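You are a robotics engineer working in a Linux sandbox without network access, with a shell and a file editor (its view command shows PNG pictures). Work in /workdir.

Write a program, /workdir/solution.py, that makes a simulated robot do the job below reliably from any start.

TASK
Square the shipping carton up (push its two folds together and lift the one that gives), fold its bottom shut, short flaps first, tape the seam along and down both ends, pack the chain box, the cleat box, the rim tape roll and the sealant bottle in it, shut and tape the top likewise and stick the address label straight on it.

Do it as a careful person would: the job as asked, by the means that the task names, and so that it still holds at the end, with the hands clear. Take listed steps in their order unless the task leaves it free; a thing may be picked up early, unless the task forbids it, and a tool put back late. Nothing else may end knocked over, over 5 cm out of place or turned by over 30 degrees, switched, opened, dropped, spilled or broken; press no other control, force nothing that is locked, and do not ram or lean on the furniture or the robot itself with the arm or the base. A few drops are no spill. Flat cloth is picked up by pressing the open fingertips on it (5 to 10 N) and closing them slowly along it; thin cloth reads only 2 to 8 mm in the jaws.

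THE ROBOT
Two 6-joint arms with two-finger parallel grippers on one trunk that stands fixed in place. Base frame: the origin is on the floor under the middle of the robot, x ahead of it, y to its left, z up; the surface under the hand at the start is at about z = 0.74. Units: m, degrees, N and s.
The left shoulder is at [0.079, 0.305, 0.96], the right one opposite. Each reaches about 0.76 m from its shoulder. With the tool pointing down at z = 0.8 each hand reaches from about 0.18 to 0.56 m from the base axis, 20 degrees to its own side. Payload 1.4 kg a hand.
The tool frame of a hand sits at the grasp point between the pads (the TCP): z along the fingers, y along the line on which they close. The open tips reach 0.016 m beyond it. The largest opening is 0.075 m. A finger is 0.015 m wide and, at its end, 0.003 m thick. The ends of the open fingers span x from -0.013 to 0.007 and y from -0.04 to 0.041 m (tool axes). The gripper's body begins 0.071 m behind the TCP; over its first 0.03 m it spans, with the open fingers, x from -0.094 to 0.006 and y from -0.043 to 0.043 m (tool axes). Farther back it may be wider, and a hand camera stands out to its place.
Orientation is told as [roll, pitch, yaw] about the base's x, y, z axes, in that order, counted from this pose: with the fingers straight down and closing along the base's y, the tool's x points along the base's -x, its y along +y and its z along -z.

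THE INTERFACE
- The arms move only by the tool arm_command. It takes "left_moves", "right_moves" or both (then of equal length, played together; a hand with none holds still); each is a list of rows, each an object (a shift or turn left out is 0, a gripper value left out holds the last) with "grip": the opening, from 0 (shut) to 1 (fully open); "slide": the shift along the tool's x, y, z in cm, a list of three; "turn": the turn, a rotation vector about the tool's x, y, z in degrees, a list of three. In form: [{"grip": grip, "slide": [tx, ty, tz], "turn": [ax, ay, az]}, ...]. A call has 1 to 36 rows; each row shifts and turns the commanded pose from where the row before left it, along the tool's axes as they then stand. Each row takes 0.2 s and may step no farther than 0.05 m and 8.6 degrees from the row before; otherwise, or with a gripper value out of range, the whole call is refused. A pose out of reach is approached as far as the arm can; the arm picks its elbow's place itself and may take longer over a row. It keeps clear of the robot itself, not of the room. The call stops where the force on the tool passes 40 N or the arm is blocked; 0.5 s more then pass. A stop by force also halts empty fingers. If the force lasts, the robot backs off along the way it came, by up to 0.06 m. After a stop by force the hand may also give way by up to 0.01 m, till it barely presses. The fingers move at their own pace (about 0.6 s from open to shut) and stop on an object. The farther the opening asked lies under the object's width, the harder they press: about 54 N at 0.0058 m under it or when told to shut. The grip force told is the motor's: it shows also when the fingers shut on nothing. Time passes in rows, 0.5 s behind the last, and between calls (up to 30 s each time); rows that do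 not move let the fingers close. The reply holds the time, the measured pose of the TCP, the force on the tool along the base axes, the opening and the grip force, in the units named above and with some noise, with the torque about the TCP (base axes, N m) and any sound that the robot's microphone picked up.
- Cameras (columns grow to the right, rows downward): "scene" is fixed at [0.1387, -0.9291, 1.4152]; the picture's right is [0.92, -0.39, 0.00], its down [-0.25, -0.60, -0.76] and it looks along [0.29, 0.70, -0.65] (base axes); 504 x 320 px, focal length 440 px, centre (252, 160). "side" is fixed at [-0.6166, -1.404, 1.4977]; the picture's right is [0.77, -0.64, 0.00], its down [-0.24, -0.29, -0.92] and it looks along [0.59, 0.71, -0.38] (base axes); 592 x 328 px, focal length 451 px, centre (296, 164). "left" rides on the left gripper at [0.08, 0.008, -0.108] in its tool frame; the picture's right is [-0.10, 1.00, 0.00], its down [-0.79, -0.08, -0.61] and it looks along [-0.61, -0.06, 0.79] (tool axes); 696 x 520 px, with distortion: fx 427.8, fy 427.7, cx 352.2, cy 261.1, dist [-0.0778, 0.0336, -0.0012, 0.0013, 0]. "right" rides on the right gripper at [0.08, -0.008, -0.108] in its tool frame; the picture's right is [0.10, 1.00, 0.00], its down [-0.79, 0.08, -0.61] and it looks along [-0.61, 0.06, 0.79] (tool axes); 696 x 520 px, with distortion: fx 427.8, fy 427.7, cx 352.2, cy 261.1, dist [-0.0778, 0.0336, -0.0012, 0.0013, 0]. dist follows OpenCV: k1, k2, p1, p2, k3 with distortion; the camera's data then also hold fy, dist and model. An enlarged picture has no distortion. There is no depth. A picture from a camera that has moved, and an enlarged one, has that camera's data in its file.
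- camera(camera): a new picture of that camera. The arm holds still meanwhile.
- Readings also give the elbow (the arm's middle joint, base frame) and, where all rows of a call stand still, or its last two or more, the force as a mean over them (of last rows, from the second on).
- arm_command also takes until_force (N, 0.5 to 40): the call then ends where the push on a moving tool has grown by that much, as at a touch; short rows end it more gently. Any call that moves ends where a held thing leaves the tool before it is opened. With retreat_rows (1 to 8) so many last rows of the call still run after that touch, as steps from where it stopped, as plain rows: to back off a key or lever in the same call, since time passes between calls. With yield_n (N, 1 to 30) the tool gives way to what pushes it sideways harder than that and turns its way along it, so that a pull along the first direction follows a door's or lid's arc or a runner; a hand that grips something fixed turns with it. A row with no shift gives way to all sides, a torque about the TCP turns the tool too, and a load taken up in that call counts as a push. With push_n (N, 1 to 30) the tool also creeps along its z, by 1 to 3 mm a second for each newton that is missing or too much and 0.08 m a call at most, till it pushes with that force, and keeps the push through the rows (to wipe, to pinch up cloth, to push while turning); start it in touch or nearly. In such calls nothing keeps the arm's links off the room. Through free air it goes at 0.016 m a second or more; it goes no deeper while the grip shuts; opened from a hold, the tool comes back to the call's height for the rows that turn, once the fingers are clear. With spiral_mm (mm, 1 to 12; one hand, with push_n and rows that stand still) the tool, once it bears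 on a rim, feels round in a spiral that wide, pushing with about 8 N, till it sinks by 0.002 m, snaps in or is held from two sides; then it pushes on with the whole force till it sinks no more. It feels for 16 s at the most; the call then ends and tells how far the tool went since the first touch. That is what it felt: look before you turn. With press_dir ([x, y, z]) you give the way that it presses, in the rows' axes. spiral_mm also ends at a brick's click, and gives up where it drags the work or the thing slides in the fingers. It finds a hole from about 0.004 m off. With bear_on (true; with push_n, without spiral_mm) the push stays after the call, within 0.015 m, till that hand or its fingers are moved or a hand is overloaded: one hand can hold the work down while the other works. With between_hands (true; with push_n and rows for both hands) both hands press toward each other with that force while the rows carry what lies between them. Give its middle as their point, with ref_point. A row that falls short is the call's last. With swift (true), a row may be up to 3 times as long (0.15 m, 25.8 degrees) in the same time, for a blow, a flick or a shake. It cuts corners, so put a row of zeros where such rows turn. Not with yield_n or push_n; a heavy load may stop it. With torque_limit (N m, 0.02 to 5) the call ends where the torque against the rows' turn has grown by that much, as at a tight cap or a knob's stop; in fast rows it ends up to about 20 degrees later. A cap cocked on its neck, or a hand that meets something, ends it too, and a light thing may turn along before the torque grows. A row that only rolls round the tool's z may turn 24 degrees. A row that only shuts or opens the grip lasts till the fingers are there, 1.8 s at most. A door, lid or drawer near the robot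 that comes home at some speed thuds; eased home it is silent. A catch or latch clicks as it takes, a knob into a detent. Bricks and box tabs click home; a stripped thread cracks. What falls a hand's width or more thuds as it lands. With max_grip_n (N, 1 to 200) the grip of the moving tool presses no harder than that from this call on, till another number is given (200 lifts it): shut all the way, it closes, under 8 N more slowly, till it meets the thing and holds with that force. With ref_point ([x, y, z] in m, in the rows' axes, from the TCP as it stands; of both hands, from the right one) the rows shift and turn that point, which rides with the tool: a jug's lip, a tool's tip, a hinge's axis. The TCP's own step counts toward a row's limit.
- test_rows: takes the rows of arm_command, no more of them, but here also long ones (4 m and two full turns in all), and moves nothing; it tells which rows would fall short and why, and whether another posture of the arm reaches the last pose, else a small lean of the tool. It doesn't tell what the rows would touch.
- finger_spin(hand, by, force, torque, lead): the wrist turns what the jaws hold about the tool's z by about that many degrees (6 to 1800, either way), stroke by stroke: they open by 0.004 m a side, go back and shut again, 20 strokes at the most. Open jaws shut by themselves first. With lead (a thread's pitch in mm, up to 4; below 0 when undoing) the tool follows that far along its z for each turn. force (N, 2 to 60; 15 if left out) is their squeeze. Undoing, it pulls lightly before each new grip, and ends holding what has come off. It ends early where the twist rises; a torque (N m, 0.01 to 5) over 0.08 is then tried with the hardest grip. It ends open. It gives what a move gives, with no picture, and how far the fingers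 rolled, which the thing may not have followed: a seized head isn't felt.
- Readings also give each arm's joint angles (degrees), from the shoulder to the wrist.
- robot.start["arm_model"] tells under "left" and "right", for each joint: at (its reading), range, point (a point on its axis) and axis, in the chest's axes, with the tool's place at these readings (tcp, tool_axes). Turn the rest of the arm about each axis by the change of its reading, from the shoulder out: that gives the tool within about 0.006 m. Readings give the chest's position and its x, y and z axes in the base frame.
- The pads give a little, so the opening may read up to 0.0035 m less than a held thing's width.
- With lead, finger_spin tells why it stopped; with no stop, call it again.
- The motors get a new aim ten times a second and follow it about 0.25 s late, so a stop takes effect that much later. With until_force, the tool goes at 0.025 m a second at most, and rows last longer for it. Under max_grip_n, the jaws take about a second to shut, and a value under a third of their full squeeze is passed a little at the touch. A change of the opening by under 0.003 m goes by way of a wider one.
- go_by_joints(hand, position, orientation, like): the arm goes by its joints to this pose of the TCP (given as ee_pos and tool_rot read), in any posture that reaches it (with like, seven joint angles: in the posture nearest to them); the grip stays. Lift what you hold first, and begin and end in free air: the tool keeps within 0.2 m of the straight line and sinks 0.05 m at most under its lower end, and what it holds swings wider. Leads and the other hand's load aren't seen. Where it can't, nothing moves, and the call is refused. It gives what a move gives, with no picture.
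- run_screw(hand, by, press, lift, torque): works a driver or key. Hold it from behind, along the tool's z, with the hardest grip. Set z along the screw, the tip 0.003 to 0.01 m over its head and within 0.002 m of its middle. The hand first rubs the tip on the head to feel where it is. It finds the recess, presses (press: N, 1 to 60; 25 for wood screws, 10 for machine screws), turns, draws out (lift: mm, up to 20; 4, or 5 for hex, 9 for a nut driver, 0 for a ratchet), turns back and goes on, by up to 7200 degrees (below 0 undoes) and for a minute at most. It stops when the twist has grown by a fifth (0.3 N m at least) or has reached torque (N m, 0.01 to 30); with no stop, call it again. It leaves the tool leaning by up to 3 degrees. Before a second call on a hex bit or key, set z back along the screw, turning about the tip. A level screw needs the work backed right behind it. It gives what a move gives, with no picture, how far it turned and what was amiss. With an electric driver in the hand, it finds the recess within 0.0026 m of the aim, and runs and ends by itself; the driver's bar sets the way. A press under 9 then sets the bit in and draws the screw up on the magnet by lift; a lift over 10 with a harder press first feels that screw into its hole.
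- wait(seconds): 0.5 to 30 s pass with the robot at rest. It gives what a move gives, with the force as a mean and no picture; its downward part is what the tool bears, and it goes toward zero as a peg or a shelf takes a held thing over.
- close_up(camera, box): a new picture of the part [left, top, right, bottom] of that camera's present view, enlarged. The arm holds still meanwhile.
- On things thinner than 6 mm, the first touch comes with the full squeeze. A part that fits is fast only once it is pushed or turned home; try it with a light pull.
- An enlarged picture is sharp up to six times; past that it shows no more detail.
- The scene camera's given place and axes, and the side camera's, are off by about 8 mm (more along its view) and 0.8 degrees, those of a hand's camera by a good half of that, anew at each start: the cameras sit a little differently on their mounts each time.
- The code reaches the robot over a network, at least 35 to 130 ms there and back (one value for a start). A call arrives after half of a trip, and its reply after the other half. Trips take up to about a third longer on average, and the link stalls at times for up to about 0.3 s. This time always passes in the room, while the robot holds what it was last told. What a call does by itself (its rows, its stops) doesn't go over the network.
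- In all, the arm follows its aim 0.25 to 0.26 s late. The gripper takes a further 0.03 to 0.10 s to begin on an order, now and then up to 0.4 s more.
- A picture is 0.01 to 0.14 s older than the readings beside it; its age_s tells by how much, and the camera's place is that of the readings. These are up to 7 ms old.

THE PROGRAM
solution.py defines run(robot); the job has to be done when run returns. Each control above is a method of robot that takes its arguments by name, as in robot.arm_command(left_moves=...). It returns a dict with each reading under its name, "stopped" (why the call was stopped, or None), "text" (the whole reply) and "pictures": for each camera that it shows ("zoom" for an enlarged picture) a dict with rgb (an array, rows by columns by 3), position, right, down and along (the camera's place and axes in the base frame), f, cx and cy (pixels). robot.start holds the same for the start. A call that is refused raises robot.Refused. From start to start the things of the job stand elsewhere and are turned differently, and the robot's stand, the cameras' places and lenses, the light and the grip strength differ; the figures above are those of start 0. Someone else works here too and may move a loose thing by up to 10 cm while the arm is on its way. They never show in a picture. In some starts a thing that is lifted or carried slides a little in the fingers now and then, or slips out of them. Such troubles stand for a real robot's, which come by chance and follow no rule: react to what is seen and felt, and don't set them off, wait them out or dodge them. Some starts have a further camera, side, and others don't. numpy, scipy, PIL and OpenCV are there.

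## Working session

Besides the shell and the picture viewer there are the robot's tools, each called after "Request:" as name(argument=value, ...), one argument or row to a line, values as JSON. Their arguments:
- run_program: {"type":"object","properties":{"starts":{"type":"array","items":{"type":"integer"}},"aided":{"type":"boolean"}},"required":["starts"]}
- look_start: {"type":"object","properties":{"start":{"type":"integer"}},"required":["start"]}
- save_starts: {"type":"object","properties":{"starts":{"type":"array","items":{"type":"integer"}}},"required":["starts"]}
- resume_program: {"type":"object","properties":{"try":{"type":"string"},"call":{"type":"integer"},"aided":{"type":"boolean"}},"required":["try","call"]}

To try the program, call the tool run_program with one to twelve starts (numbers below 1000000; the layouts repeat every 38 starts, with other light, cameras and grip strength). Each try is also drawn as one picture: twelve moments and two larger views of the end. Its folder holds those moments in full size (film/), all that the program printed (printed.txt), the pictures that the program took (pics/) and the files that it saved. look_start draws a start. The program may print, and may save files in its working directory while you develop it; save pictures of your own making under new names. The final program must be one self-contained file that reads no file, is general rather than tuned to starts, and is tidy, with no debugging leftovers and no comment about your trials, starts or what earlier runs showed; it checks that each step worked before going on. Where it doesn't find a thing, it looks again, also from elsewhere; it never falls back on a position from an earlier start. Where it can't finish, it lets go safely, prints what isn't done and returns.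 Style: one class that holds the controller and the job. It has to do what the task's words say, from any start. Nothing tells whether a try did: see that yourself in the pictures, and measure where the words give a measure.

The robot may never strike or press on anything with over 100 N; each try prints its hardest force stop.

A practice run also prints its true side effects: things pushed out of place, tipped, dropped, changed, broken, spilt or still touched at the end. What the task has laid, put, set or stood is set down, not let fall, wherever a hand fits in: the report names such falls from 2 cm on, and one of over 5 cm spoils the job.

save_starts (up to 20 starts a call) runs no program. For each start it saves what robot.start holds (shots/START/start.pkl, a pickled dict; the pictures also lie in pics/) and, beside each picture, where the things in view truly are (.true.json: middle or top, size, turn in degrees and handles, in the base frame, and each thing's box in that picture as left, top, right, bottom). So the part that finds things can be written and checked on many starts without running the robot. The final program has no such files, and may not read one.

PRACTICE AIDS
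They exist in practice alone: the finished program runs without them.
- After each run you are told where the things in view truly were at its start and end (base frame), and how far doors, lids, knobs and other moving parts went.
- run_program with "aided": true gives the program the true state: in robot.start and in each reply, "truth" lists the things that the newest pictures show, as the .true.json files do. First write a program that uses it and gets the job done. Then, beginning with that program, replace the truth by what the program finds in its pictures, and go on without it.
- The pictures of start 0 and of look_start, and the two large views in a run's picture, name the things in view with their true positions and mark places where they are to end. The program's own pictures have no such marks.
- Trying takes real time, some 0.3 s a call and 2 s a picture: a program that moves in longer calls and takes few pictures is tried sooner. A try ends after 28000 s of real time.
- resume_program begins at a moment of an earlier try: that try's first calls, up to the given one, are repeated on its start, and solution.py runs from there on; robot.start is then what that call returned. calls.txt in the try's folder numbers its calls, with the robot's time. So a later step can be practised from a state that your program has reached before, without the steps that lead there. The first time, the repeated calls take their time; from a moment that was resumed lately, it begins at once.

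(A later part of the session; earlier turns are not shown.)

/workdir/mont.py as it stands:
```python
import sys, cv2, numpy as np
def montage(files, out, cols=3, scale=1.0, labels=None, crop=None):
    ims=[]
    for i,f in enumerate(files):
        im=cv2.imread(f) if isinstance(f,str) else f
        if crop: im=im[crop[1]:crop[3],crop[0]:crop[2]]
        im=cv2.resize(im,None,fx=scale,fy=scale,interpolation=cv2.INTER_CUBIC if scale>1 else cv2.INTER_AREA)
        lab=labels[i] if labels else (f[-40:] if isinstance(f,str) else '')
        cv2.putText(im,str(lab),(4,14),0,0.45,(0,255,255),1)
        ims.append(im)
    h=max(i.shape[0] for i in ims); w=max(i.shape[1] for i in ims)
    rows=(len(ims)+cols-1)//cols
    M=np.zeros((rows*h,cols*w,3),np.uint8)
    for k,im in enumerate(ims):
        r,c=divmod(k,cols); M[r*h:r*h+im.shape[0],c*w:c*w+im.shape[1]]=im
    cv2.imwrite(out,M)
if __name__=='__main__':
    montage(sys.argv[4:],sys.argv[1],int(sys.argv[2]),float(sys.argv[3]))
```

```bash
cd /workdir; ls; wc -l *.py
```

```text
__pycache__
geo.py
kin.py
last.sh
lib.py
lib2.py
mont.py
pics
runs
shots
show.sh
solution.py
start0
study1.py
study2.py
study3.py
study4.py
tmp
vis.py
   23 geo.py
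   76 kin.py
  103 lib.py
  109 lib2.py
   18 mont.py
   13 solution.py
   95 study1.py
   38 study2.py
   32 study3.py
   20 study4.py
   21 vis.py
  548 total
```

```bash
cd /workdir; cat kin.py lib.py lib2.py geo.py; cat solution.py; cat last.sh show.sh
```

```text
import numpy as np
from scipy.spatial.transform import Rotation as Rot
R0=np.diag([-1.,1,-1])
def unit(v):
    v=np.asarray(v,float); return v/np.linalg.norm(v)
def rot(axis,deg): return Rot.from_rotvec(unit(axis)*np.radians(deg)).as_matrix()
def rpy2R(rpy): return Rot.from_euler('xyz',rpy,degrees=True).as_matrix()@R0
def R2rpy(R): return Rot.from_matrix(R@R0).as_euler('xyz',degrees=True)
def frame(z,x=None,y=None):
    z=unit(z)
    if x is not None:
        x=unit(np.asarray(x,float)-z*np.dot(x,z)); y=np.cross(z,x)
    else:
        y=unit(np.asarray(y,float)-z*np.dot(y,z)); x=np.cross(y,z)
    return np.column_stack([x,y,z])
def fk_model(m,q,chest=np.array([0,0,0.96])):
    R=np.eye(3); t=np.zeros(3); pts=[]
    for i in range(7):
        a=np.array(m['axis'][i]); p=np.array(m['point'][i])
        pts.append(R@p+t+chest)
        if not a.any(): continue
        Ri=rot(a,q[i]-m['at'][i]); t=t+R@(p-Ri@p); R=R@Ri
    return R@np.array(m['tcp'])+t+chest, R@np.array(m['tool_axes']).T, pts
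L1,L2,L4,L5,OFF=0.264,0.2521,0.074,0.1663,0.044
LO=np.array([-148,-88,2,-88,2,-118.]); HI=np.array([173,118,175,88,178,118.])
def ik(hand,p,R):
    """all analytic solutions (6 joints, degrees)"""
    s=1 if hand=='left' else -1
    base=np.array([0.06,0.3*s,0.96])
    z=R[:,2]; P5=np.asarray(p)-OFF*R[:,0]-L5*z-base
    out=[]
    for back in (0,1):
        az=np.arctan2(P5[1],P5[0])+back*np.pi
        r=np.array([np.cos(az),np.sin(az),0]); n=np.array([-r[1],r[0],0])
        zn=z@n; zin=z-zn*n
        if np.linalg.norm(zin)<1e-6: continue
        d4=zin/np.linalg.norm(zin)
        W=P5-L4*d4; u=W@r-0.02; v=W[2]; D=np.hypot(u,v)
        if D>L1+L2-1e-6 or D<0.03: continue
        e=np.arccos((D*D-L1*L1-L2*L2)/(2*L1*L2))
        q1=np.arctan2(u,v)-np.arctan2(L2*np.sin(e),L1+L2*np.cos(e))
        pitch=np.arctan2(d4@r,d4[2])
        q3=np.degrees(e)+13.77; q1=np.degrees(q1)
        q4=(np.degrees(pitch)-q1-q3+180)%360-180
        q5=90+s*np.degrees(np.arcsin(zn))
        a5=np.cross(n,d4)
        q6=np.degrees(np.arctan2(np.cross(a5,R[:,0])@z,a5@R[:,0]))*(-s)
        q0=(-s*np.degrees(az)+180)%360-180
        out.append(np.array([q0,q1,q3,q4,q5,q6]))
    return out
def margin(hand,p,R):
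    best=(-99,None)
    for q in ik(hand,p,R):
        m=min((q-LO).min(),(HI-q).min(),(q[2]-13.77-15))
        if m>best[0]: best=(m,q)
    return best
if __name__=='__main__':
    import pickle
    s=pickle.load(open('shots/0/start.pkl','rb'))
    rng=np.random.default_rng(0)
    for h in ('left','right'):
        m=s['arm_model'][h]
        for k in range(4):
            q=np.array(m['at'])+(rng.uniform(-30,30,7)*[1,1,0,1,1,1,1] if k else 0)
            p,R,_=fk_model(m,q)
            print(h,np.round(np.delete(q,2),1),np.round(margin(h,p,R)[1],1))
def chain(hand,q):
    """points and axes of the six joints, TCP, R (q in degrees, six values)"""
    s=1 if hand=='left' else -1
    az=-s*np.radians(q[0]); r=np.array([np.cos(az),np.sin(az),0]); n=np.array([-r[1],r[0],0]); Z=np.array([0,0,1.])
    d=lambda a: r*np.sin(np.radians(a))+Z*np.cos(np.radians(a))
    B=np.array([0.06,0.3*s,0.96]); S=B+0.02*r; E=S+L1*d(q[1]); W=E+L2*d(q[1]+q[2]-13.77); d4=d(q[1]+q[2]+q[3]); P5=W+L4*d4
    a5=np.cross(n,d4); b=np.radians(q[4]-90)*s; z=d4*np.cos(b)+n*np.sin(b)
    c=-s*np.radians(q[5]); x=a5*np.cos(c)+np.cross(z,a5)*np.sin(c)
    R=np.column_stack([x,np.cross(z,x),z])
    return np.array([B,S,E,W,P5,P5]),np.array([-s*Z,n,n,n,-s*a5,-s*z]),P5+L5*z+OFF*x,R
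import time, pickle, numpy as np
from kin import *
from scipy.spatial.transform import Slerp
np.set_printoptions(precision=4,suppress=True,linewidth=200)
X,Y,Z=np.eye(3)
HANDS=('left','right')
def ang(Ra,Rb): return np.degrees(Rot.from_matrix(Ra.T@Rb).magnitude())
_log=open('log.txt','w')
def print(*a):
    _log.write(' '.join(str(x) for x in a)+'\n'); _log.flush()
class Dev:
    def __init__(s,robot):
        s.r=robot; s.last=robot.start; s.truth={}; s.t0=time.time(); s.n=0
        s.take(robot.start)
        s.cmd={h:s.meas(h) for h in HANDS}
    def take(s,r):
        if 't' in r: s.last=r
        for t in r.get('truth',[]): s.truth[t['name'].replace('shipping carton ','')]=t
        s.now={t['name'].replace('shipping carton ',''):t for t in r.get('truth',[])}
        return r
    def call(s,name,**kw):
        s.n+=1
        return s.take(getattr(s.r,name)(**kw))
    def meas(s,h): return np.array(s.last[h+'_ee_pos']),rpy2R(s.last[h+'_tool_rot'])
    def force(s,h): return np.array(s.last[h+'_wrist_force'])
    def cam(s,c): return s.call('camera',camera=c)['pictures'][c]
    def zoom(s,c,box): return s.call('close_up',camera=c,box=[int(b) for b in box])['pictures']['zoom']
    def zoom_at(s,c,p,size=0.5):
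        pic=s.r.start['pictures'][c] if c in s.r.start.get('pictures',{}) else s.cam(c)
        d=np.array(p)-pic['position']; z=d@pic['along']; u=pic['cx']+pic['f']*(d@pic['right'])/z; v=pic['cy']+pic['f']*(d@pic['down'])/z
        H,W=pic['rgb'].shape[:2]; w=min(pic['f']*size/z/2,W/2); h=w*H/W
        u=np.clip(u,w,W-w); v=np.clip(v,h,H-h)
        return s.zoom(c,[u-w,v-h,u+w,v+h])
    def joints(s,h,p,R,like=None):
        m,q=margin(h,p,R)
        if q is None or m<0: print('!! unreachable',h,p,m,q)
        kw={}
        if q is not None: kw['like']=[float(a) for a in np.insert(q,2,0)]
        r=s.call('go_by_joints',hand=h,position=[float(a) for a in p],orientation=[float(a) for a in R2rpy(R)],**kw)
        s.cmd[h]=(np.array(p,float),R); s.log('joints',h); return r
    def log(s,tag,*hands):
        t='[%d %.0fs] %s'%(s.n,s.last['t'],tag)
        with open('rec.pkl','ab') as f: pickle.dump((s.n,tag,dict(s.cmd),{k:v for k,v in s.last.items() if k not in('pictures','text','arm_model')}),f)
        for h in hands:
            p,R=s.meas(h)
            t+=' | %s %s e%s a%.1f F%s w%.4f'%(h[0],np.round(p,3),np.round((p-s.cmd[h][0])*1000).astype(int),ang(R,s.cmd[h][1]),np.round(s.force(h)).astype(int),s.last[h+'_grip_width'])
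        if s.last.get('stopped'): t+=' STOP '+str(s.last['stopped'])[:90]
        for l in s.last['text'].split('\n'):
            if not l.startswith(('t:','left_','right_','chest','left joints','right joints','stops so far','stopped in')): t+=' // '+l
        print(t)
    def angles(s):
        t=' '.join('%s=%.1f'%(k[0]+k.split()[1][0].upper(),v['now']) for k,v in sorted(s.now.items(),key=lambda a:a[0].split()[1:]) if 'now' in v)
        c=s.now.get('shipping carton')
        print('    ',t,c and (c['centre'],c['yaw'],c['tilt']))
    def path(s,tag='path',step=0.03,turn=7,grip=None,**kw):
        """left=/right= lists of (p,R) way points, played together"""
        ways={h:kw.pop(h) for h in HANDS if h in kw}
        grip=grip or {}
        n=len(next(iter(ways.values())))
        poses={h:[] for h in ways}; cur={h:s.cmd[h] for h in ways}
        for k in range(n):
            tgt={h:(np.array(w[k][0],float),w[k][1] if w[k][1] is not None else cur[h][1]) for h,w in ways.items()}
            m=max(1,*[int(np.ceil(max(np.linalg.norm(tgt[h][0]-cur[h][0])/step,ang(cur[h][1],tgt[h][1])/turn)-1e-6)) for h in ways])
            for h in ways:
                rv=Rot.from_matrix(cur[h][1].T@tgt[h][1]).as_rotvec()
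                for i in range(1,m+1):
                    poses[h].append((cur[h][0]+(tgt[h][0]-cur[h][0])*i/m,cur[h][1]@Rot.from_rotvec(rv*i/m).as_matrix()))
                cur[h]=tgt[h]
        for h in ways:
            mm=[margin(h,*q)[0] for q in poses[h]]
            if min(mm)<0: print('!! out of reach',tag,h,np.round(mm))
        N=len(poses[next(iter(ways))])
        for a in range(0,N,36):
            args={}
            for h in ways:
                p,R=s.cmd[h]; rows=[]
                for q,Q in poses[h][a:a+36]:
                    row={'slide':[float(v) for v in R.T@(q-p)*100],'turn':[float(v) for v in np.degrees(Rot.from_matrix(R.T@Q).as_rotvec())]}
                    if h in grip: row['grip']=grip[h]
                    rows.append(row); p,R=q,Q
                args[h+'_moves']=rows; s.cmd[h]=(p,R)
            r=s.call('arm_command',**args,**kw)
            s.log(tag,*ways)
            if r['stopped']:
                for h in ways: s.cmd[h]=s.meas(h)
                break
        return r
    def go(s,h,p,R=None,tag='go',**kw): return s.path(tag,**{h:[(p,R)]},**kw)
    def by(s,h,d,tag='by',**kw): return s.go(h,s.cmd[h][0]+np.array(d),None,tag,**kw)
    def land(s,h,dist=0.04,f=4,d=(0,0,-1)):
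        return s.by(h,unit(d)*dist,'land',step=0.004,until_force=f)
    def grip(s,h,g,**kw):
        r=s.call('arm_command',**{h+'_moves':[{'grip':g}]},**kw); s.log('grip',h); return r
def down(yaw=0): return rot(Z,yaw)@R0
def lean(yaw=0,pitch=0): return rot(Z,yaw)@rot(Y,-pitch)@R0
TIP=np.array([-0.003,0,0.016])
def tcp(tip,R): return np.array(tip)-R@TIP
CAMPOS={'left':np.array([0.08,0.008,-0.108]),'right':np.array([0.08,-0.008,-0.108])}
def view_pose(h,target,dist,az,el,roll=0,off=22):
    """camera at dist from target, looking along azimuth az, el degrees from straight down"""
    w=rot(Z,az)@rot(Y,-el)@(-Z)
    R=rot(w,roll)@lean(az,el-off)
    return np.array(target)-w*dist-R@CAMPOS[h],R
from lib import *
from lib import print
import cv2
K=np.array([80,80,80,20,10,10.])
class Dev2(Dev):
    """works in true (calibrated) poses; goal[h]=(p,R,F,at)"""
    def __init__(s,robot,start,resume=None):
        s.cal=pickle.load(open('/workdir/tmp/calib.pkl','rb'))[start]
        s.load={h:None for h in HANDS}; s.bias={h:np.zeros(6) for h in HANDS}
        super().__init__(robot)
        s.fix=pickle.load(open(f'/workdir/shots/{start}/start.pkl','rb'))['pictures']
        s.goal={h:(*s.true(h),np.zeros(3)) for h in HANDS}; s.at={}; s.mem={}
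        if resume:
            best=None
            with open(f'/workdir/runs/{resume}/rec.pkl','rb') as f:
                while True:
                    try: r=pickle.load(f)
                    except EOFError: break
                    if r['t']<=robot.start.get('t',1e9)+0.3: best=r
            print('resumed',best['t'],robot.start.get('t'))
            for k in ('cmd','goal','load','bias','at','mem','truth'): setattr(s,k,best[k])
            s.take(robot.start)
    def zoom_at(s,c,p,size=0.5):
        s.r.start.setdefault('pictures',{})[c]=s.fix[c]; return super().zoom_at(c,p,size)
    def q(s,h): return margin(h,*s.meas(h))[1]
    def true(s,h):
        _,_,p,R=chain(h,s.q(h)+s.cal[h][:6]); return p+s.cal[h][12:15]/1000,R
    def tip(s,h):
        p,R=s.true(h); return p+R@TIP
    def qcmd(s,h,p,R,F):
        m,q=margin(h,p-s.cal[h][12:15]/1000,R)
        if q is None: raise RuntimeError(f'unreachable {h} {p}')
        P,A,t,_=chain(h,q); at=s.at.get(h,TIP) if hasattr(s,'at') else TIP
        tau=np.cross(A,t+R@at-P)@F
        if s.load[h] is not None: tau=tau+np.cross(A,t+R@s.load[h][1]-P)@(Z*s.load[h][0])
        q=q-s.cal[h][:6]+np.degrees(tau/K)+s.bias[h]
        if min((q-LO).min(),(HI-q).min(),q[2]-20)<2: print('!! limit',h,np.round(q))
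        return q
    def felt(s,h):
        q=s.q(h); qc=margin(h,*s.cmd[h])[1]
        if qc is None: return np.zeros(3)
        P,A,t,R=chain(h,q); at=s.at.get(h,TIP) if hasattr(s,'at') else TIP
        tau=np.radians(qc-q)*K
        if s.load[h] is not None: tau=tau-np.cross(A,t+R@s.load[h][1]-P)@(Z*s.load[h][0])
        w=1/np.array([.4,.6,.6,.12,.08,.05])
        return np.linalg.lstsq(np.cross(A,t+R@at-P)*w[:,None],tau*w,rcond=None)[0]
    def log(s,tag,*hands):
        t='[%d %.0fs] %s'%(s.n,s.last['t'],tag)
        with open('rec.pkl','ab') as f: pickle.dump(dict(t=s.last['t'],**{k:getattr(s,k) for k in ('cmd','goal','load','bias','at','mem','truth')}),f)
        for h in hands:
            p,R=s.true(h); at=s.at.get(h,TIP) if hasattr(s,'at') else TIP; g=s.goal[h]
            t+=' | %s %s e%s a%.0f F%s w%.0f'%(h[0],np.round(p+R@at,3),np.round((p+R@at-g[0]-g[1]@at)*1000).astype(int),ang(R,g[1]),np.round(s.felt(h),0).astype(int),s.last[h+'_grip_width']*1000)
        if s.last.get('stopped'): t+=' STOP '+str(s.last['stopped'])[8:70]
        for l in s.last['text'].split('\n'):
            if not l.startswith(('t:','left_','right_','chest','left joints','right joints','stops so far','stopped in')): t+=' // '+l
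        print(t)
    def jump(s,h,p,R):
        s.goal[h]=(np.array(p,float),R,np.zeros(3)); _,_,pc,Rc=chain(h,s.qcmd(h,*s.goal[h])); return s.joints(h,pc,Rc)
    def mv(s,tag='mv',step=0.03,turn=7,grip=None,**kw):
        """left=/right= list of (p,R[,F]) true way points"""
        ways={h:kw.pop(h) for h in HANDS if h in kw}; n=len(next(iter(ways.values()))); out={h:[] for h in ways}; cur=dict(s.goal)
        for k in range(n):
            tgt={h:(np.array(w[k][0],float),w[k][1] if w[k][1] is not None else cur[h][1],np.array(w[k][2],float) if len(w[k])>2 else np.zeros(3)) for h,w in ways.items()}
            m=max(1,*[int(np.ceil(max(np.linalg.norm(tgt[h][0]-cur[h][0])/step,ang(cur[h][1],tgt[h][1])/turn,np.linalg.norm(tgt[h][2]-cur[h][2])/3)-1e-6)) for h in ways])
            for h in ways:
                rv=Rot.from_matrix(cur[h][1].T@tgt[h][1]).as_rotvec()
                for i in range(1,m+1):
                    a=i/m; out[h].append(chain(h,s.qcmd(h,cur[h][0]+(tgt[h][0]-cur[h][0])*a,cur[h][1]@Rot.from_rotvec(rv*a).as_matrix(),cur[h][2]*(1-a)+tgt[h][2]*a))[2:])
                cur[h]=tgt[h]
        s.goal=cur
        r=s.path(tag,step=0.049,turn=8.5,grip=grip,**out,**kw)
        if r['stopped']:
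            for h in ways: s.goal[h]=(*s.true(h),np.zeros(3))
        return r
    def to(s,h,p,R=None,F=(0,0,0),tag='to',**kw): return s.mv(tag,**{h:[(p,R,F)]},**kw)
    def by(s,h,d,tag='by',F=(0,0,0),**kw): return s.to(h,s.goal[h][0]+np.array(d),None,F,tag,**kw)
def T(tip,R,F=(0,0,0)): return (tcp(tip,R),R,F)
def which(robot):
    c=[t for t in robot.start['truth'] if t['name']=='shipping carton'][0]['centre']
    return {(0.465,-0.165):10,(0.465,-0.115):23,(0.515,-0.165):37}[tuple(c[:2])]
def true_cam(d,h,pic):
    """copy of a hand picture with the calibrated pose"""
    p,R=d.meas(h); pt,Rt=d.true(h); c=d.cal[h]
    Rc=np.column_stack([pic['right'],pic['down'],pic['along']])
    o=R.T@(np.array(pic['position'])-p)+c[6:9]/1000; Q=Rt@Rot.from_rotvec(np.radians(c[9:12])).as_matrix()@R.T@Rc
    out=dict(pic); out.update(position=pt+Rt@o,right=Q[:,0],down=Q[:,1],along=Q[:,2]); return out
def look_at(d,h,p,size=0.2,keep=None):
    """zoom of the hand camera at a true point"""
    from vis import Cam
    pic=true_cam(d,h,d.cam(h)); c=Cam(pic); u,v=c.proj(np.array(p)); w=min(pic['f']*size/np.linalg.norm(c.p-p)/2,347); hh=w*520/696
    u=np.clip(u,w,696-w); v=np.clip(v,hh,520-hh)
    z=true_cam(d,h,d.zoom(h,[u-w,v-hh,u+w,v+hh]))
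    if keep is not None: keep+= [pic,z]
    return z
ROLLER=np.array([.1415,-.051,0]); 
def gunR(d,alpha):
    a=np.radians(alpha); d=np.asarray(d,float); gx=-np.cos(a)*Z-np.sin(a)*d; gy=-np.cos(a)*d+np.sin(a)*Z
    return np.column_stack([gx,gy,np.cross(gx,gy)])
def gun_tool(roller,G,hold):
    return np.asarray(roller)+G@(hold[0]-ROLLER), G@hold[1]
def azv(a): return np.array([np.cos(np.radians(a)),np.sin(np.radians(a)),0])
def swing_pts(d,h,p,R,n=12):
    o=d.cal[h][12:15]/1000
    q0=margin(h,d.goal[h][0]-o,d.goal[h][1])[1]; q1=margin(h,np.array(p)-o,R)[1]
    out=[]
    for a in np.linspace(0,1,n+1)[1:]:
        _,_,pp,RR=chain(h,q0+(q1-q0)*a); out.append((pp+o,RR))
    return out
def swing(d,h,p,R,**kw): return d.mv('swing',**{h:swing_pts(d,h,p,R)},**kw)
import numpy as np
from kin import *
def line(a,b,n): return np.linspace(a,b,n)
def hand_balls(w):
    """(x,y,z,r) in tool axes; first 2*k rows are fingers"""
    B=[]
    for s in (1,-1):
        y=s*w/2
        B+= [line([0.001,y+s*.005,-.004,.004],[-.006,y+s*.012,-.065,.012],5),line([-.03,y+s*.005,0,.004],[-.088,y+s*.012,-.055,.012],6),[[-.04,y+s*.012,-.05,.012]]]
    for y in (-.03,0,.03): B.append(line([-.012,y,-.075,.016],[-.083,y,-.075,.016],4))
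    B+=[line([-.046,0,-.11,.031],[-.046,0,-.18,.031],3),[[-.085,0,-.098,.016]],line([0,0,-.124,.007],[.06,0,-.124,.007],4),[[.085,0,-.121,.02]]]
    return np.vstack(B)
def arm_balls(h,q,w):
    P,A,p,R=chain(h,q); B=hand_balls(w); s=1 if h=='left' else -1
    a5=-s*A[4]
    out=[np.c_[p+B[:,:3]@R.T,B[:,3]],np.c_[[P[4]+a5*0.04*SIDE,P[4]+a5*.068*SIDE],[.035,.035]],np.c_[line(P[3],P[2],6),[.045]*6]]
    return np.vstack(out)
SIDE=-1
def box_dist(B,c,R,half):
    d=np.abs((B[:,:3]-c)@R)-half
    return np.linalg.norm(np.maximum(d,0),axis=1)+np.minimum(d.max(1),0)-B[:,3]
if __name__=='__main__':
    q=margin('right',[.4,-.3,.84],R0)[1]; print(np.round(arm_balls('right',q,0)[-8:],3))
import sys; sys.path.insert(0,'/workdir')
from lib2 import *
from lib import print
def run(robot):
    st=which(robot); d=Dev2(robot,st); keep=[]
    p=np.array([.40,-.22,.84])
    c=p+[0,0,.12]
    best=max((margin('left',*view_pose('left',c,.42,-60,80,r,25))[0]-abs(r)*0.05,r) for r in range(-180,180,15)); print(best)
    swing(d,'left',*view_pose('left',c,.42,-60,80,best[1],25))
    for yaw,g in ((30,1),(120,1),(-60,1),(120,0),(30,0)):
        swing(d,'right',p,down(yaw),grip={'right':g}); d.to('right',p)
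        k=[]; look_at(d,'left',c,0.42,k); keep.append((k,d.true('right'),d.q('right')+d.cal['right'][:6],g))
    pickle.dump(keep,open('keep.pkl','wb'))
#!/bin/bash
cd /workdir; d=$(ls -d runs/* | tail -1); echo $d; cat $d/log.txt | cut -c1-${1:-300}
#!/bin/bash
# montage of the last run's own pictures
cd /workdir; d=${3:-$(ls -d runs/* | tail -1)}; rm -f tmp/m.png; python3 mont.py tmp/m.png ${1:-3} ${2:-1} $(ls $d/pics/*.png | grep -v 000_)
```

```bash
cd /workdir; ls runs; cat runs/021_start37/calls.txt | cut -c1-150 | tail -20; cat runs/021_start37/log.txt | cut -c1-250 | tail -30; ls runs/021_start37 runs/015_start37 start0 start0/pics; cat shots/37/pics/000_scene.true.json | head -150
```

```text
003_start0
004_start0
005_start37
006_start37
007_start37
008_start37
009_start37
010_start37
011_start10
011_start23
011_start37
012_start10
013_start10
013_start23
013_start37
014_start23
014_start37
015_start37
016_start37
017_start37
018_start37
019_start37
020_start37
021_start37
022_start37
023_start23
8 11.4 s arm_command
9 12.4 s arm_command
10 13.6 s arm_command
11 14.7 s arm_command
12 16.3 s arm_command
13 18.3 s arm_command
14 20.2 s arm_command
15 22.2 s arm_command
16 26.6 s arm_command
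17 28.0 s arm_command
18 29.3 s arm_command
19 30.9 s arm_command
20 32.3 s arm_command
21 32.3 s close_up
22 33.9 s arm_command
23 35.5 s arm_command
24 37.0 s arm_command
25 38.2 s arm_command
26 41.8 s wait
27 41.8 s close_up
resumed 20.2 20.2
[1 22s] mv | l [ 0.509 -0.059  0.74 ] e[-6 -5 -2] a2 F[ 0 -2 -5] w0 | r [ 0.517 -0.244  0.891] e[ 2  3 -1] a1 F[ 0  1 -5] w0
     lB=0.0 rB=-0.0 bB=0.0 fB=0.4 lT=0.0 rT=-0.0 bT=0.0 lW=101.6 rW=101.6 bW=78.4 ([0.516, -0.166, 0.743], -89.0, 1)
[2 27s] mv | l [0.414 0.185 0.926] e[-1  0 -4] a1 F[-1  1  1] w0
     rB=-0.0 bB=0.0 fB=0.4 lB=0.0 rT=-0.0 bT=0.0 fT=0.0 rW=101.0 bW=79.0 lW=101.0 ([0.516, -0.166, 0.742], -89.0, 0)
[3 28s] mv | r [ 0.514 -0.218  0.884] e[-1  4 -2] a1 F[ 0  0 -5] w0
     rB=-0.0 bB=0.0 fB=0.4 lB=0.0 rT=-0.0 bT=0.0 fT=0.0 rW=111.7 bW=68.3 lW=111.7 ([0.516, -0.166, 0.742], -89.0, 0)
[4 29s] mv | r [ 0.513 -0.194  0.874] e[-2  4  0] a1 F[ 0  0 -4] w0
     rB=-0.0 bB=0.0 fB=0.4 lB=0.0 rT=-0.0 bT=0.0 fT=0.0 rW=121.3 bW=58.7 lW=121.3 ([0.516, -0.166, 0.742], -89.0, 0)
[5 31s] mv | r [ 0.513 -0.165  0.852] e[-2  2  1] a1 F[ 1  1 -4] w0
     rB=-0.0 bB=0.0 fB=0.4 lB=0.0 rT=-0.0 bT=0.0 fT=0.0 rW=135.0 bW=45.0 lW=135.0 ([0.516, -0.166, 0.742], -89.0, 0)
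[6 32s] mv | r [ 0.521 -0.15   0.851] e[ 6  0 21] a2 F[ 4  4 -9] w0
     rB=-0.0 bB=0.0 fB=0.4 lB=0.0 rT=-0.0 bT=0.0 fT=0.0 rW=135.0 bW=45.0 lW=135.0 ([0.524, -0.151, 0.742], -90.0, 0)
[8 34s] mv | r [ 0.513 -0.178  0.854] e[-2 -1 -6] a1 F[0 0 0] w0
     rB=-0.0 bB=0.0 fB=0.4 rT=-0.0 bT=0.0 fT=0.0 rW=128.1 bW=51.9 lW=128.1 ([0.523, -0.151, 0.742], -90.0, 0)
[9 36s] mv | r [ 0.513 -0.212  0.873] e[-2 -2 -8] a2 F[0 0 1] w0
     rB=-0.0 bB=0.0 fB=0.4 rT=-0.0 bT=0.0 fT=0.0 rW=111.1 bW=68.9 lW=111.1 ([0.523, -0.15, 0.742], -90.0, 0)
[10 37s] mv | r [ 0.513 -0.248  0.889] e[-2 -1 -4] a1 F[0 0 0] w0
     rB=-0.0 bB=0.0 fB=0.4 rT=-0.0 bT=0.0 fT=0.0 rW=95.2 bW=84.8 lW=95.2 ([0.523, -0.15, 0.742], -90.0, 0)
[11 38s] by | r [ 0.514 -0.247  0.929] e[-1  0 -3] a1 F[0 0 1] w0
     bB=0.0 rB=-0.0 fB=0.4 bT=0.0 rT=-0.0 bW=95.2 rW=84.8 lW=84.8 ([0.523, -0.15, 0.742], -90.0, 0)
runs/015_start37:
calls.txt
film
film.png
log.txt
pics
printed.txt
rec.pkl
solution.py

runs/021_start37:
calls.txt
film
film.png
log.txt
pics
printed.txt
rec.pkl
solution.py

start0:
pics

start0/pics:
000_left.json
000_left.png
000_right.json
000_right.png
000_scene.json
000_scene.png
000_side.json
000_side.png
{"time_s": 0.0, "things": [{"name": "shipping carton", "centre": [0.515, -0.165, 0.742], "size": [0.21, 0.106, 0.004], "yaw": -90.0, "tilt": 0, "foot_top_z": [0.74, 0.743]}, {"name": "chain box", "centre": [0.539, 0.225, 0.754], "size": [0.105, 0.05, 0.028], "yaw": -13.0, "tilt": 0, "foot_top_z": [0.74, 0.768], "box": [218, 51, 234, 70]}, {"name": "shipping carton inside", "top": [0.468, -0.165, 0.818], "size": [0.198, 0.138], "yaw": -90.0}, {"name": "cleat box", "centre": [0.376, 0.013, 0.753], "size": [0.07, 0.045, 0.026], "yaw": -174.0, "tilt": 0, "foot_top_z": [0.74, 0.766], "box": [164, 124, 179, 145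]}, {"name": "rim tape roll", "centre": [0.598, -0.029, 0.753], "size": [0.056, 0.056, 0.027], "yaw": -8.0, "tilt": 0, "foot_top_z": [0.74, 0.767], "box": [264, 106, 288, 130]}, {"name": "sealant bottle", "centre": [0.329, 0.147, 0.777], "size": [0.036, 0.036, 0.074], "yaw": -115.0, "tilt": 0, "foot_top_z": [0.74, 0.814], "box": [140, 77, 157, 106]}, {"name": "address label", "centre": [0.59, 0.11, 0.815], "size": [0.076, 0.114, 0.0], "yaw": -90.0, "tilt": 0, "foot_top_z": [0.814, 0.816], "box": [225, 49, 279, 79]}, {"name": "shipping carton front bottom flap", "centre": [0.424, -0.165, 0.742], "handles": [[0.394, -0.131, 0.742]], "moves": "turns", "axis": [0.0, 1.0, 0.0], "pivot": [0.462, -0.165, 0.742], "now": 0.0, "shut_open": [90.0, 0.0], "box": [196, 155, 249, 230]}, {"name": "shipping carton left bottom flap", "centre": [0.428, -0.135, 0.748], "handles": [[0.398, -0.159, 0.749]], "moves": "turns", "axis": [0.0, -1.0, 0.03], "pivot": [0.466, -0.135, 0.748], "now": 0.0, "shut_open": [90.0, 0.0], "box": [197, 145, 251, 203]}, {"name": "shipping carton back bottom flap", "centre": [0.424, -0.315, 0.751], "handles": [[0.394, -0.349, 0.751]], "moves": "turns", "axis": [0.0, -1.0, 0.0], "pivot": [0.462, -0.315, 0.751], "now": 0.0, "shut_open": [90.0, 0.0], "box": [216, 194, 289, 296]}, {"name": "shipping carton right bottom flap", "centre": [0.428, -0.345, 0.744], "handles": [[0.398, -0.321, 0.744]], "moves": "turns", "axis": [0.0, 1.0, -0.03], "pivot": [0.466, -0.345, 0.744], "now": -0.0, "shut_open": [90.0, 0.0], "box": [253, 282, 289, 296]}, {"name": "shipping carton left wall", "centre": [0.515, -0.135, 0.748], "moves": "turns", "axis": [-1.0, 0.0, 0.0], "pivot": [0.515, -0.21, 0.749], "now": 2.0, "shut_open": [90.0, 0.0], "box": [228, 133, 294, 192]}, {"name": "shipping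 carton back wall", "centre": [0.515, -0.315, 0.751], "moves": "turns", "axis": [-1.0, 0.0, 0.0], "pivot": [0.515, -0.42, 0.749], "now": 178.0, "shut_open": [90.0, 0.0], "box": [249, 179, 342, 283]}, {"name": "shipping carton right wall", "centre": [0.515, -0.345, 0.744], "moves": "turns", "axis": [-1.0, 0.0, 0.0], "pivot": [0.515, -0.27, 0.743], "now": 2.0, "shut_open": [90.0, 0.0], "box": [293, 265, 340, 283]}, {"name": "pad pin", "centre": [0.465, 0.348, 0.766], "size": [0.008, 0.008, 0.05], "yaw": 14.0, "tilt": 90, "foot_top_z": [0.762, 0.77]}, {"name": "shipping carton left top flap", "centre": [0.602, -0.135, 0.748], "handles": [[0.632, -0.135, 0.748]], "moves": "turns", "axis": [0.0, 1.0, -0.03], "pivot": [0.564, -0.135, 0.748], "now": 0.0, "shut_open": [90.0, 0.0], "box": [268, 125, 325, 178]}]}
```

View /workdir/start0/pics/000_scene.png

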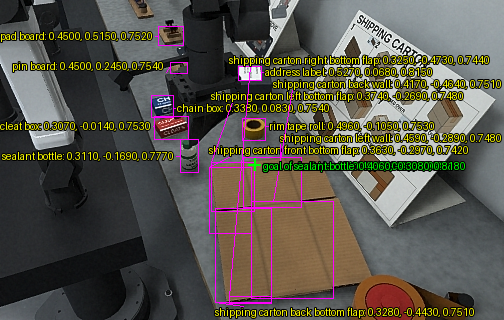

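```bash
cd /workdir; ls tmp runs/003_start0/pics runs/004_start0/pics pics; cat runs/021_start37/solution.py; cat runs/015_start37/solution.py
```

```text
pics:

runs/003_start0/pics:
000_left.json
000_left.png
000_right.json
000_right.png
000_scene.json
000_scene.png
000_side.json
000_side.png
001_zoom.json
001_zoom.png
002_zoom.json
002_zoom.png
003_zoom.json
003_zoom.png
004_zoom.json
004_zoom.png
005_zoom.json
005_zoom.png
006_zoom.json
006_zoom.png

runs/004_start0/pics:
000_left.json
000_left.png
000_right.json
000_right.png
000_scene.json
000_scene.png
000_side.json
000_side.png
001_zoom.json
001_zoom.png
002_zoom.json
002_zoom.png
003_zoom.json
003_zoom.png
004_zoom.json
004_zoom.png
005_zoom.json
005_zoom.png
006_zoom.json
006_zoom.png

tmp:
calib.pkl
log.txt
m.png
m2.png
t1.py
t2.py
t3.py
t4.py
true_011_start10.pkl
true_011_start23.pkl
true_011_start37.pkl
import sys; sys.path.insert(0,'/workdir')
from lib2 import *
from lib import print
def run(robot):
    d=Dev2(robot,37,'015_start37')
    x,y=.515,-.165
    RL=frame([0.4,-0.6,-0.7],x=[-1,0,0]); RR=frame([0.25,0.55,-0.78],x=[-1,0,0])
    def C(th): return np.array([x,y+0.102-0.21-0.15*np.cos(np.radians(th)),0.7445+0.15*np.sin(np.radians(th))])
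    RR=rot(X,-9)@RR
    d.mv(left=[T([x,y+.111,.742],RL,[0,-3,-5])],right=[T(C(100),RR,[0,1.5,-6])],step=0.008); d.angles()
    d.mv(left=[T([x,y+.112,.745],RL),T([x,y+.115,.755],RL),T([x-.03,y+.16,.81],RL),T([x-.1,y+.35,.93],RL)],step=.02); d.angles()
    for th,f in ((110,6),(120,4),(135,3),(145,2.5)):
        d.mv(right=[T(C(th),RR,[0,1,-f])],step=0.008); d.angles()
    d.zoom_at('side',[x,y-0.05,0.8],0.55)
    for th,f in ((130,1.5),(115,1),(100,1)):
        d.mv(right=[T(C(th),RR,[0,0,-f])],step=0.008); d.angles()
    d.by('right',[0,0,0.04]); d.call('wait',seconds=3); d.angles()
    d.zoom_at('side',[x,y-0.05,0.8],0.55)
import sys; sys.path.insert(0,'/workdir')
from lib2 import *
from lib import print
def run(robot):
    st=which(robot); d=Dev2(robot,st)
    x,y,_=d.truth['shipping carton']['centre']
    RL=frame([0.4,-0.6,-0.7],x=[-1,0,0]); RR=frame([0.25,0.55,-0.78],x=[-1,0,0]); zr=0.7495
    d.mv(left=[d.goal['left']],right=[d.goal['right']],grip={'left':0,'right':0})
    yl,yr=y+0.111,y-0.261
    d.jump('left',*T([x,yl+0.005,0.79],RL)[:2]); d.jump('right',*T([x,yr-0.01,0.79],RR)[:2])
    d.mv(left=[T([x,yl+0.005,0.76],RL)],right=[T([x,yr-0.01,0.76],RR)],step=0.015)
    d.mv(left=[T([x,yl+0.005,0.742],RL,[0,0,-4])],right=[T([x,yr-0.01,zr],RR,[0,0,0])],step=0.003)
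    for f in (6,12,20):
        d.mv(left=[T([x+0.0005*f,yl,0.742],RL,[0,-f,-6])],right=[T([x-0.0005*f,yr+0.005,zr],RR,[0,f,0])],step=0.003); d.angles()
    def arc(th,f,out=0):
        c=np.array([0,-0.21-0.15*np.cos(np.radians(th)),0.15*np.sin(np.radians(th))]); n=-unit(c)
        R=rot(X,-0.1*th)@RR
        d.mv(str(th),left=[T([x+0.0005*f,yl,0.742],RL,[0,-f*n[1],-6])],right=[T(np.array([x-0.0005*f,y+0.102,zr-0.005])+c-n*out,R,f*n)],step=0.008); d.angles()
    for th in (8,16,25,40,60,80,100): arc(th,np.interp(th,[0,15,40,90],[20,20,12,5]))
    for th in (90,80,70,60,50): arc(th,0,0.005)
    d.r.wait(seconds=10); d.by('right',[0,0,0]); d.angles()
    d.zoom_at('side',[x,y-0.05,0.8],0.55)
```

```bash
cd /workdir; python3 mont.py tmp/m.png 3 0.7 runs/004_start0/pics/00[1-6]_zoom.png; cat runs/004_start0/solution.py; ls runs/*/pics | wc -l; grep -l -i card runs/*/solution.py
```

```text
def run(robot):
    robot.close_up(camera='side', box=[348,105,408,140])
    robot.close_up(camera='side', box=[385,110,445,150])
    robot.close_up(camera='side', box=[340,130,400,165])
    robot.close_up(camera='side', box=[365,135,425,170])
    robot.close_up(camera='side', box=[340,150,400,185])
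    robot.close_up(camera='side', box=[370,160,430,195])
619
```

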